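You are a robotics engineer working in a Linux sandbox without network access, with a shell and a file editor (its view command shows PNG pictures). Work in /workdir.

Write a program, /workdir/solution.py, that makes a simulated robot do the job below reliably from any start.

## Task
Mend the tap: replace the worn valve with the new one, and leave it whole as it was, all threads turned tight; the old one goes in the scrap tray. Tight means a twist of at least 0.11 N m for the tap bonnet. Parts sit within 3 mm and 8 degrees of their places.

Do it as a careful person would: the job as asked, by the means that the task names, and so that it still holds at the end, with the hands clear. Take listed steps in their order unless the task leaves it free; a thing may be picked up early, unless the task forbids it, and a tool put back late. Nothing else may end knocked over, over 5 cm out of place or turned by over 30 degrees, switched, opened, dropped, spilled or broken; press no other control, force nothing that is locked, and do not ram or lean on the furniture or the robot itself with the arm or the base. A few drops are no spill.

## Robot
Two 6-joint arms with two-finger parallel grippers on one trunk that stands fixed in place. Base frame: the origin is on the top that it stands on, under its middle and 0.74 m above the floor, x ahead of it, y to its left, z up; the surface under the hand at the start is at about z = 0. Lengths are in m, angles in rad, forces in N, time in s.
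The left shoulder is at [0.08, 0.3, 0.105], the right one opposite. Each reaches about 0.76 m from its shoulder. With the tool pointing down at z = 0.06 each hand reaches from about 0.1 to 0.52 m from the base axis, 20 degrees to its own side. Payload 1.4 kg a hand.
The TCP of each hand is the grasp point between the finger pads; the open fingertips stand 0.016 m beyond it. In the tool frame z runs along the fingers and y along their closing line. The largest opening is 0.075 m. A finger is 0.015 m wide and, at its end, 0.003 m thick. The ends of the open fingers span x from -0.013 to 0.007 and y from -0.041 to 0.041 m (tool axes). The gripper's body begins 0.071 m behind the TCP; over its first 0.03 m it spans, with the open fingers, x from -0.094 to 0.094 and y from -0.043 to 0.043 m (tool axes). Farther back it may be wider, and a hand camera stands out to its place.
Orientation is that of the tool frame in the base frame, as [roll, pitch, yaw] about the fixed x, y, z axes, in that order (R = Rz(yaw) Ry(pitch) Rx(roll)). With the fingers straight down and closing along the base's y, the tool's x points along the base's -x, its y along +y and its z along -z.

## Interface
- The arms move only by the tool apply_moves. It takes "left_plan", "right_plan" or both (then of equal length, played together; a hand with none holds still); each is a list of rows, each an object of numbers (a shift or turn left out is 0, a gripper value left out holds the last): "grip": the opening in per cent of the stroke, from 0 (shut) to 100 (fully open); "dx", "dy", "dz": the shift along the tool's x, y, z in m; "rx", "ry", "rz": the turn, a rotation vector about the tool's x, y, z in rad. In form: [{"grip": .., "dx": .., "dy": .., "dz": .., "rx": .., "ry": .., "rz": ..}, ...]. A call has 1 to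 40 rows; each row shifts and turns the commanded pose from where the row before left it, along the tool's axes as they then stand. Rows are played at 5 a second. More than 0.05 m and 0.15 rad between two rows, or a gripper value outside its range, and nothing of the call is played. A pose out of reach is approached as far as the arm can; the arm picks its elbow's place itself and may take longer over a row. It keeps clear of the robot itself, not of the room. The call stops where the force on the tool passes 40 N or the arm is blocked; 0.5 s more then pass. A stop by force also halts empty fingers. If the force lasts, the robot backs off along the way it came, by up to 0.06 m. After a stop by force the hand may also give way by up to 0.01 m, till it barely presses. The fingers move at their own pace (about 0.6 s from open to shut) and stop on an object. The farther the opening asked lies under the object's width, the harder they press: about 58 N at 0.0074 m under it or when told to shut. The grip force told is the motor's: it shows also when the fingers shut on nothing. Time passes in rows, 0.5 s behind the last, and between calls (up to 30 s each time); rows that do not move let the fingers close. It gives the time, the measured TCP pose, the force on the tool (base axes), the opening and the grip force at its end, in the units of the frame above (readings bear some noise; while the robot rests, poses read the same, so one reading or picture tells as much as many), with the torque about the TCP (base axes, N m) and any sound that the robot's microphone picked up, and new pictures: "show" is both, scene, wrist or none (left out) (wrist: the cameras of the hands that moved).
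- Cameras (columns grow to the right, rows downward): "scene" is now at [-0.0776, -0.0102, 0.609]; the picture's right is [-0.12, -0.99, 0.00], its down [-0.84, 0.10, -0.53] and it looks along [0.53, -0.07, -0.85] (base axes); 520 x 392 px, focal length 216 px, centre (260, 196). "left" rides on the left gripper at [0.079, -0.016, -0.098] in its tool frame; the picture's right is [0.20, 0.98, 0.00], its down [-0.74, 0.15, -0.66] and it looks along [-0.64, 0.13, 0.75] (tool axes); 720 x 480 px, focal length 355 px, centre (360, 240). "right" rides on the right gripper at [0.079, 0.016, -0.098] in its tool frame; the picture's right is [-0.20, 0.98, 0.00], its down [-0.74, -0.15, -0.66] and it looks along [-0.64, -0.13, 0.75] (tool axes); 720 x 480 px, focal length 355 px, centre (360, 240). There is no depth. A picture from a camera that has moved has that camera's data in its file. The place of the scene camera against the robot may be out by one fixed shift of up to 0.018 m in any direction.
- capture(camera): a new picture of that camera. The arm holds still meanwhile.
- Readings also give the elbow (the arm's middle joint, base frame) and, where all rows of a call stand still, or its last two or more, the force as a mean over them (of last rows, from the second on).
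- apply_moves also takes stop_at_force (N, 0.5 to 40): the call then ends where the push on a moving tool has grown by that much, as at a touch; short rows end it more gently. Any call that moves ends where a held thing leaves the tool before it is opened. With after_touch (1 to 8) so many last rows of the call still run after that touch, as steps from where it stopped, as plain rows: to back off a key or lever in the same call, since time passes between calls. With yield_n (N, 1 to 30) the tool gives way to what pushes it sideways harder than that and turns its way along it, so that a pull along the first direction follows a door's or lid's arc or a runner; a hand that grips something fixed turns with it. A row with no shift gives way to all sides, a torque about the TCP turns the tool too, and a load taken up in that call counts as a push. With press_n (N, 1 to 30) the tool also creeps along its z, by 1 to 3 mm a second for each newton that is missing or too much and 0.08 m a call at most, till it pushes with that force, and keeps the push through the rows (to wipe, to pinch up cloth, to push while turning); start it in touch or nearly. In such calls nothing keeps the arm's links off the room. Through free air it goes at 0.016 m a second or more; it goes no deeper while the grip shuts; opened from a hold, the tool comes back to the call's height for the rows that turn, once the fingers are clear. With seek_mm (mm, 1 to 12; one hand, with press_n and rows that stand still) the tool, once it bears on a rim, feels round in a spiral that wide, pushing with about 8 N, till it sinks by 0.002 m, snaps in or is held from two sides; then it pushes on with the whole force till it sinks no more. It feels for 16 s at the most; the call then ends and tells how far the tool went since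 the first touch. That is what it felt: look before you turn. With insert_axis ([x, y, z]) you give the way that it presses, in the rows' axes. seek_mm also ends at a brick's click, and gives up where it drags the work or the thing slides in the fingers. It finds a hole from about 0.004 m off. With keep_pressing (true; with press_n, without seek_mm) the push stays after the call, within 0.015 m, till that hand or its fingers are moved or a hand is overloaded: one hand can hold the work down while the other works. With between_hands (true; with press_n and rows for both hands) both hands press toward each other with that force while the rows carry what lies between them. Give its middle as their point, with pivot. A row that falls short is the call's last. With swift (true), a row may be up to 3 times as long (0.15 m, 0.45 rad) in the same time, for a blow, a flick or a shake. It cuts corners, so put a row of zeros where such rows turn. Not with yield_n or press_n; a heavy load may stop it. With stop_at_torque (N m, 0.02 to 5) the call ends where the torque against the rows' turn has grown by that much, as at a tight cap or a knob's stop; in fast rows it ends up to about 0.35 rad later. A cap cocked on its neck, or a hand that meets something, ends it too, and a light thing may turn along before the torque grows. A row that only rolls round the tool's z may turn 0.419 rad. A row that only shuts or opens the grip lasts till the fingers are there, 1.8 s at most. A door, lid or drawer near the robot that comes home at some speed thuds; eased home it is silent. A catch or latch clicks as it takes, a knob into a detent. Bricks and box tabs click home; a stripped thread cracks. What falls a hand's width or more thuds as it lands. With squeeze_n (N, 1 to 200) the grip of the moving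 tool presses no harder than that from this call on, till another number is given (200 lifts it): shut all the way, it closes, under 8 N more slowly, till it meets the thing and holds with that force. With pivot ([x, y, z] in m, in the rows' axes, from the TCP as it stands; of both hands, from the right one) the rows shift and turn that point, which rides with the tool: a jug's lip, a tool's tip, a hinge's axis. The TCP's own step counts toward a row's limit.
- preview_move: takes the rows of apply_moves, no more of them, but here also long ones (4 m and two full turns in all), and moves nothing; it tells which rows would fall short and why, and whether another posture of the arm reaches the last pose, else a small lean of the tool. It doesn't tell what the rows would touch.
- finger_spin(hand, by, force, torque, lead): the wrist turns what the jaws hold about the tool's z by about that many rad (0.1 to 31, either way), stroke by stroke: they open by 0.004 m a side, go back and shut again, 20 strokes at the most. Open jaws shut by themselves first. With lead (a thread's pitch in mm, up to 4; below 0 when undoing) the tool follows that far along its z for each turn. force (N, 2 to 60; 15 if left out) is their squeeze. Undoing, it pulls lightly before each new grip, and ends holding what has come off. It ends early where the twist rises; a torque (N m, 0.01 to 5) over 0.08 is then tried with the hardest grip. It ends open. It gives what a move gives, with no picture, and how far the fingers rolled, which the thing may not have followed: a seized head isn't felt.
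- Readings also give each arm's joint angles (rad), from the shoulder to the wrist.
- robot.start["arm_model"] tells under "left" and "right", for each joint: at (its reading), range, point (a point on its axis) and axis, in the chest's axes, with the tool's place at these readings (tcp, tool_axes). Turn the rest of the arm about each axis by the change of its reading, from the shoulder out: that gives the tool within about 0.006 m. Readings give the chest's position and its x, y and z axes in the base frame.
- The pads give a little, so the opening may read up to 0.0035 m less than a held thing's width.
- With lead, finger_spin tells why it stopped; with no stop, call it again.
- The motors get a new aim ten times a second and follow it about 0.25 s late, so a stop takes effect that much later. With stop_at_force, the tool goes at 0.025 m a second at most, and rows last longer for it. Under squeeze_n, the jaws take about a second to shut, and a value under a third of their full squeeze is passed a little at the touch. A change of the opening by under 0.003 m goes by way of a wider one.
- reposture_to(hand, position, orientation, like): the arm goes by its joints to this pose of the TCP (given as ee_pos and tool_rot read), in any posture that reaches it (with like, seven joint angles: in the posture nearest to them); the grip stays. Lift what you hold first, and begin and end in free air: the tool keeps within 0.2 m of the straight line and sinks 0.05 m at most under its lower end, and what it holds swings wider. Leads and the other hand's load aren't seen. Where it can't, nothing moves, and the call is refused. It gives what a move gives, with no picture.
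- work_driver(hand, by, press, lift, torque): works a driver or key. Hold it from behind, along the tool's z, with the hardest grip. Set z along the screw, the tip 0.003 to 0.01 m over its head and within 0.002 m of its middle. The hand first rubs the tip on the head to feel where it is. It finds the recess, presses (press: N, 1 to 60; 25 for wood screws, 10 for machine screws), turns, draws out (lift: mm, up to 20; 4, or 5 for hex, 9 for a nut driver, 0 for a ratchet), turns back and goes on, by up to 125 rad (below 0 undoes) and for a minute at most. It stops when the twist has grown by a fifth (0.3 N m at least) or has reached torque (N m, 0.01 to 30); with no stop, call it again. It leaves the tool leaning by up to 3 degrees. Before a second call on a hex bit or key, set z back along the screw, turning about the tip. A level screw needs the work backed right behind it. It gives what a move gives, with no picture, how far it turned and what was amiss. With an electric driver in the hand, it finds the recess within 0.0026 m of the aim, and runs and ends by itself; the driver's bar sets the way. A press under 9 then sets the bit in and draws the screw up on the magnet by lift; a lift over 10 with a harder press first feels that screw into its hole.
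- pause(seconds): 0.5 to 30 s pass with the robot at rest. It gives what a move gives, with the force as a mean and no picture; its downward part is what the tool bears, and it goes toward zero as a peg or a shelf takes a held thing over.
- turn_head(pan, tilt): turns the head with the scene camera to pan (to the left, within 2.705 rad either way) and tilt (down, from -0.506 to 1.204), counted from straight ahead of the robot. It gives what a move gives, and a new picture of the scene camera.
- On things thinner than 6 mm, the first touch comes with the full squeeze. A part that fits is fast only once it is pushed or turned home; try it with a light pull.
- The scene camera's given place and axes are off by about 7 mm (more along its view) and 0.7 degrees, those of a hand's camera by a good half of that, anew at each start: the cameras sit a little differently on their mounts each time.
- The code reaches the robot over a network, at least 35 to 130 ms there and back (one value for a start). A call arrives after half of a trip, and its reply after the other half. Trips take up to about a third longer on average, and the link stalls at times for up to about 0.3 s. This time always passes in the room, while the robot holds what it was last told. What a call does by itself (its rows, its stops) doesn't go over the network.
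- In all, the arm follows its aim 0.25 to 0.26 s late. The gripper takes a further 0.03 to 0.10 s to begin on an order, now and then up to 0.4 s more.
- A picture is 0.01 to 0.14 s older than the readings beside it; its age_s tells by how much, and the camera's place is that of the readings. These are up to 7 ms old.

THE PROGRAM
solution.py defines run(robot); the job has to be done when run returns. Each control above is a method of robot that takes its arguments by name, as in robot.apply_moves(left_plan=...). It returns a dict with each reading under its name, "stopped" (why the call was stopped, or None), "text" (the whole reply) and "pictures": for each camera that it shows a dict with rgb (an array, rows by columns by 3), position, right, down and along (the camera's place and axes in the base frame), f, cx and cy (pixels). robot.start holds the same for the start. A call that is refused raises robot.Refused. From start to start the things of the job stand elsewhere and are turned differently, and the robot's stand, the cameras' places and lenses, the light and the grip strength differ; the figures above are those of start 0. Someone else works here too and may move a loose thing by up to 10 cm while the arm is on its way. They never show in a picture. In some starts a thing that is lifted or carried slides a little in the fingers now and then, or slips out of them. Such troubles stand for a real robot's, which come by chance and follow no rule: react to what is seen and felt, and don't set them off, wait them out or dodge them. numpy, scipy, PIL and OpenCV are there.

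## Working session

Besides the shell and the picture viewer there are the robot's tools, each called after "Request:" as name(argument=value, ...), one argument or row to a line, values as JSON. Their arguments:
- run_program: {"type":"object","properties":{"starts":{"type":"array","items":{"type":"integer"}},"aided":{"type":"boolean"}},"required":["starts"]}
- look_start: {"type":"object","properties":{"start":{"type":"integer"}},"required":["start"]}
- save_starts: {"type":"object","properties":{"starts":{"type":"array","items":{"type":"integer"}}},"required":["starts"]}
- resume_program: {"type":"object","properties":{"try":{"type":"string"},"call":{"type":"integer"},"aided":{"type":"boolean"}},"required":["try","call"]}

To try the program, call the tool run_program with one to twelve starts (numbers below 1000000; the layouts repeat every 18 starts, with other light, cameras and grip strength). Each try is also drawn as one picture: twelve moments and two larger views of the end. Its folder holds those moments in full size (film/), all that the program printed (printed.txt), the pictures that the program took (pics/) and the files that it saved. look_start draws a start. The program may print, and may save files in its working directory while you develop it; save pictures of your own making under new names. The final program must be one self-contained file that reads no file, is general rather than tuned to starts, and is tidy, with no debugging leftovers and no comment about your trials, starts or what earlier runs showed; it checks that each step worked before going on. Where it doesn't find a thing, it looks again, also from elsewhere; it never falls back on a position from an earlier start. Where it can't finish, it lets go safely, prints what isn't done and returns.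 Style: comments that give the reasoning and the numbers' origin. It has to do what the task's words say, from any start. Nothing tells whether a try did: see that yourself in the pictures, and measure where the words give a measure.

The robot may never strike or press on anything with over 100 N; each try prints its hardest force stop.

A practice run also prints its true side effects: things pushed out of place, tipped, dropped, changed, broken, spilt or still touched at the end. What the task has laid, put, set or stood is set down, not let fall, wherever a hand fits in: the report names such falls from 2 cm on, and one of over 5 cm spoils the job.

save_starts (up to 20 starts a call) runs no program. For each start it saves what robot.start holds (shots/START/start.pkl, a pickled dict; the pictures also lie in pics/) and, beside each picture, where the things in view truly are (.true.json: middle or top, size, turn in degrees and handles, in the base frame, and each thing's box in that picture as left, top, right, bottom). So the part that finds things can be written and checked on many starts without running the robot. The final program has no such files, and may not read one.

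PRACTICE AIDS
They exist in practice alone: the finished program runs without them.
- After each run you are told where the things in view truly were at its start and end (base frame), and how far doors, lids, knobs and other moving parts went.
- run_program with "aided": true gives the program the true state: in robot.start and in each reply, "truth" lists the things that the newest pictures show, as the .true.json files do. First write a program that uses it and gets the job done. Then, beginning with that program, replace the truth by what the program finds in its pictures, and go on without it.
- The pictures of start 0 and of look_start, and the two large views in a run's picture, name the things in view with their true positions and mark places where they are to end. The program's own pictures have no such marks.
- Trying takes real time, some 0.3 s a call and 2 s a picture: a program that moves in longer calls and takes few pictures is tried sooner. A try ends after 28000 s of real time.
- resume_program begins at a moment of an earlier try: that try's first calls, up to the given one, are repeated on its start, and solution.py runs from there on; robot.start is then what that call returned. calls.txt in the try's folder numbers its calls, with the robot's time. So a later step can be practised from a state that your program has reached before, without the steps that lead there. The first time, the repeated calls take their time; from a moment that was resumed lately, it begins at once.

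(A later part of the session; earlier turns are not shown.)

View /workdir/pics/stages.png

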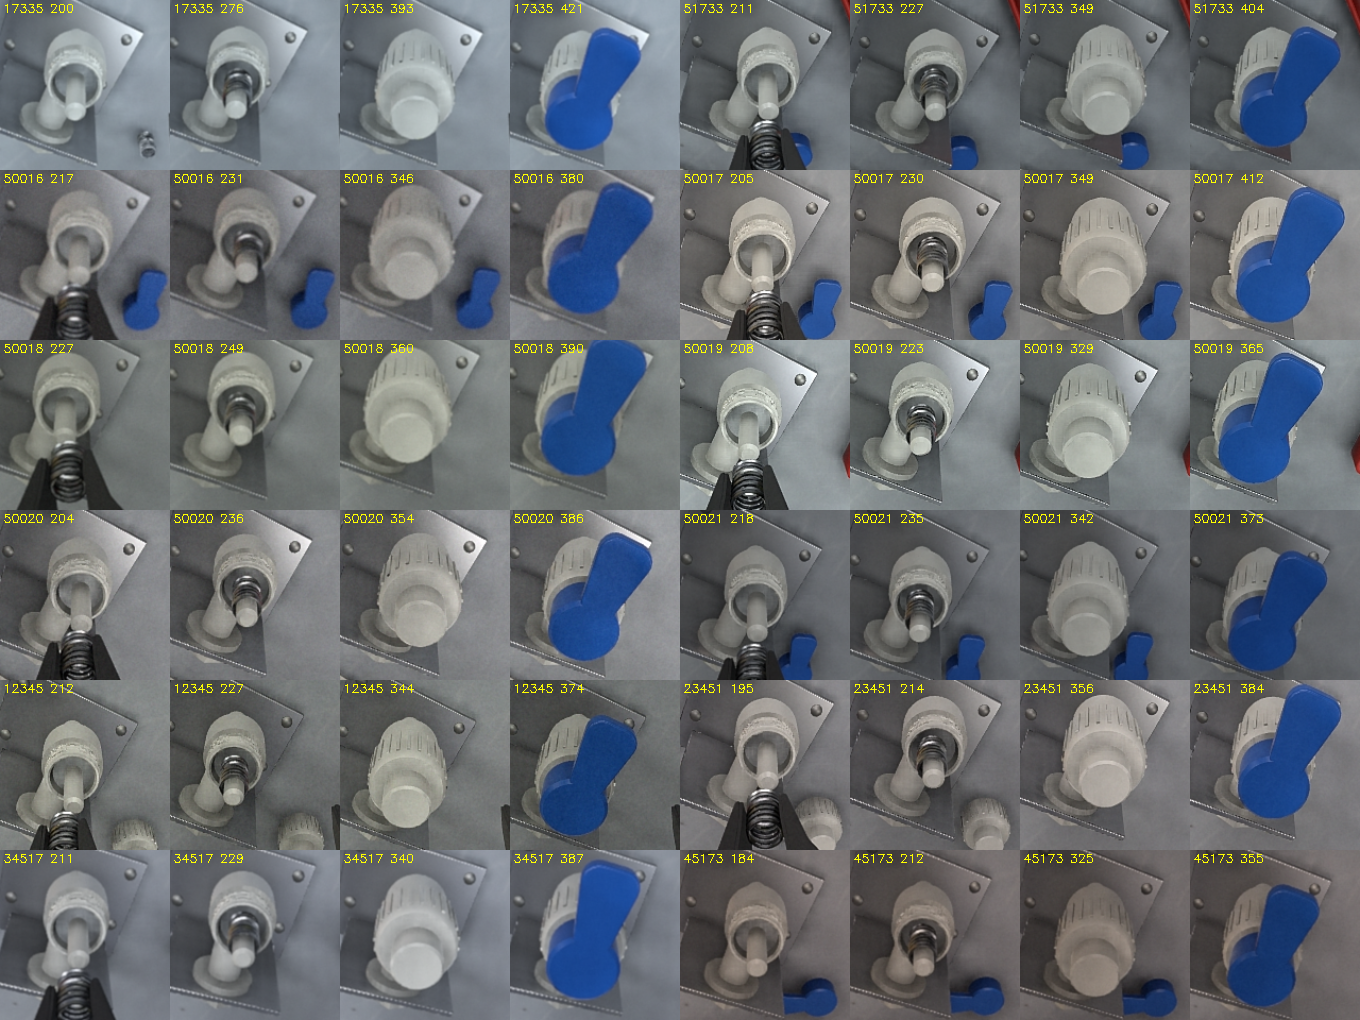

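View /workdir/pics/a.png

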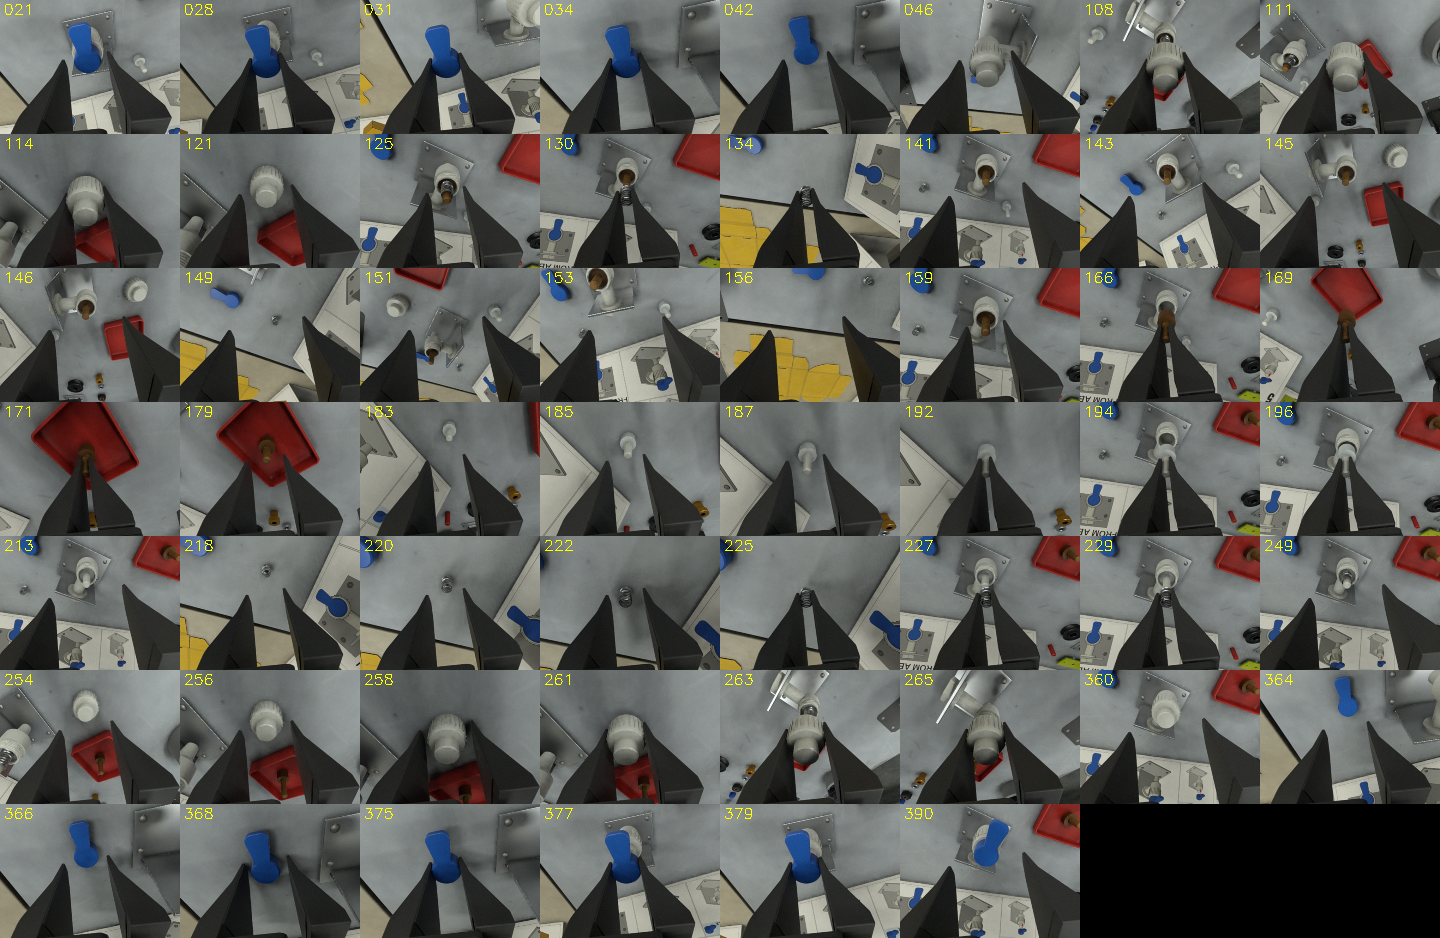

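View /workdir/pics/b.png

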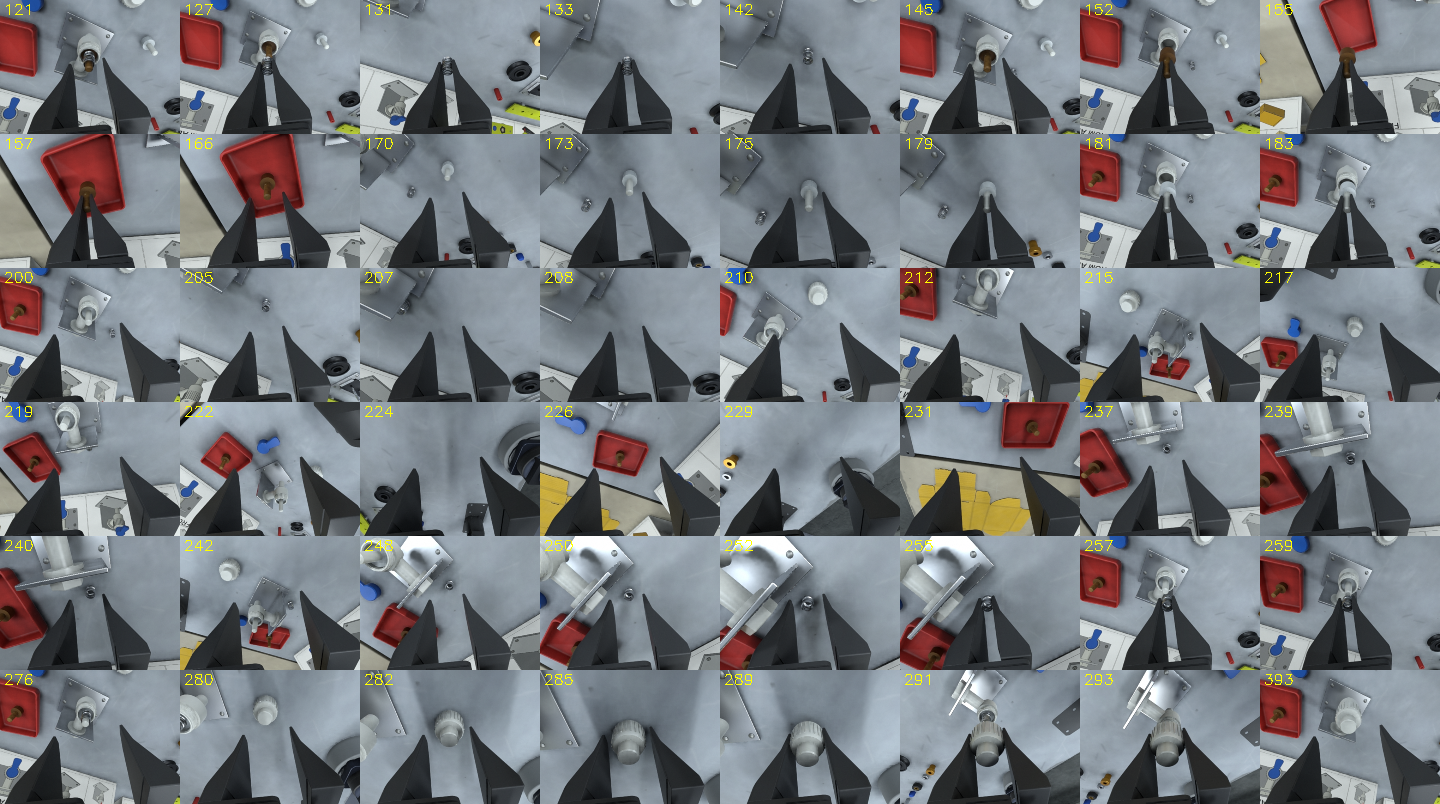

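```bash
cd /workdir && md5sum solution.py runs/038_start50004/solution.py runs/039_start317335/solution.py && cat runs/03[89]_start*/printed.txt | cut -c1-70 | sort | uniq -c && grep -l "not where" runs/03[89]_start*/printed.txt | wc -l && tail -4 solution.py
```

```text
cd824918a8640bb6f056a7d00f605a02  solution.py
cd824918a8640bb6f056a7d00f605a02  runs/038_start50004/solution.py
cd824918a8640bb6f056a7d00f605a02  runs/039_start317335/solution.py
     24 The tap is mended.
      1 Trying again, since a move ended early: stopped in row 8 (right hand):
      1 Trying again, since the bonnet was not where it had been.
      2 Trying again, since the lever was not where it had been.
      5 Trying again, since the spring was not where it had been.
7


def run(robot):
    Job(robot).mend()
```

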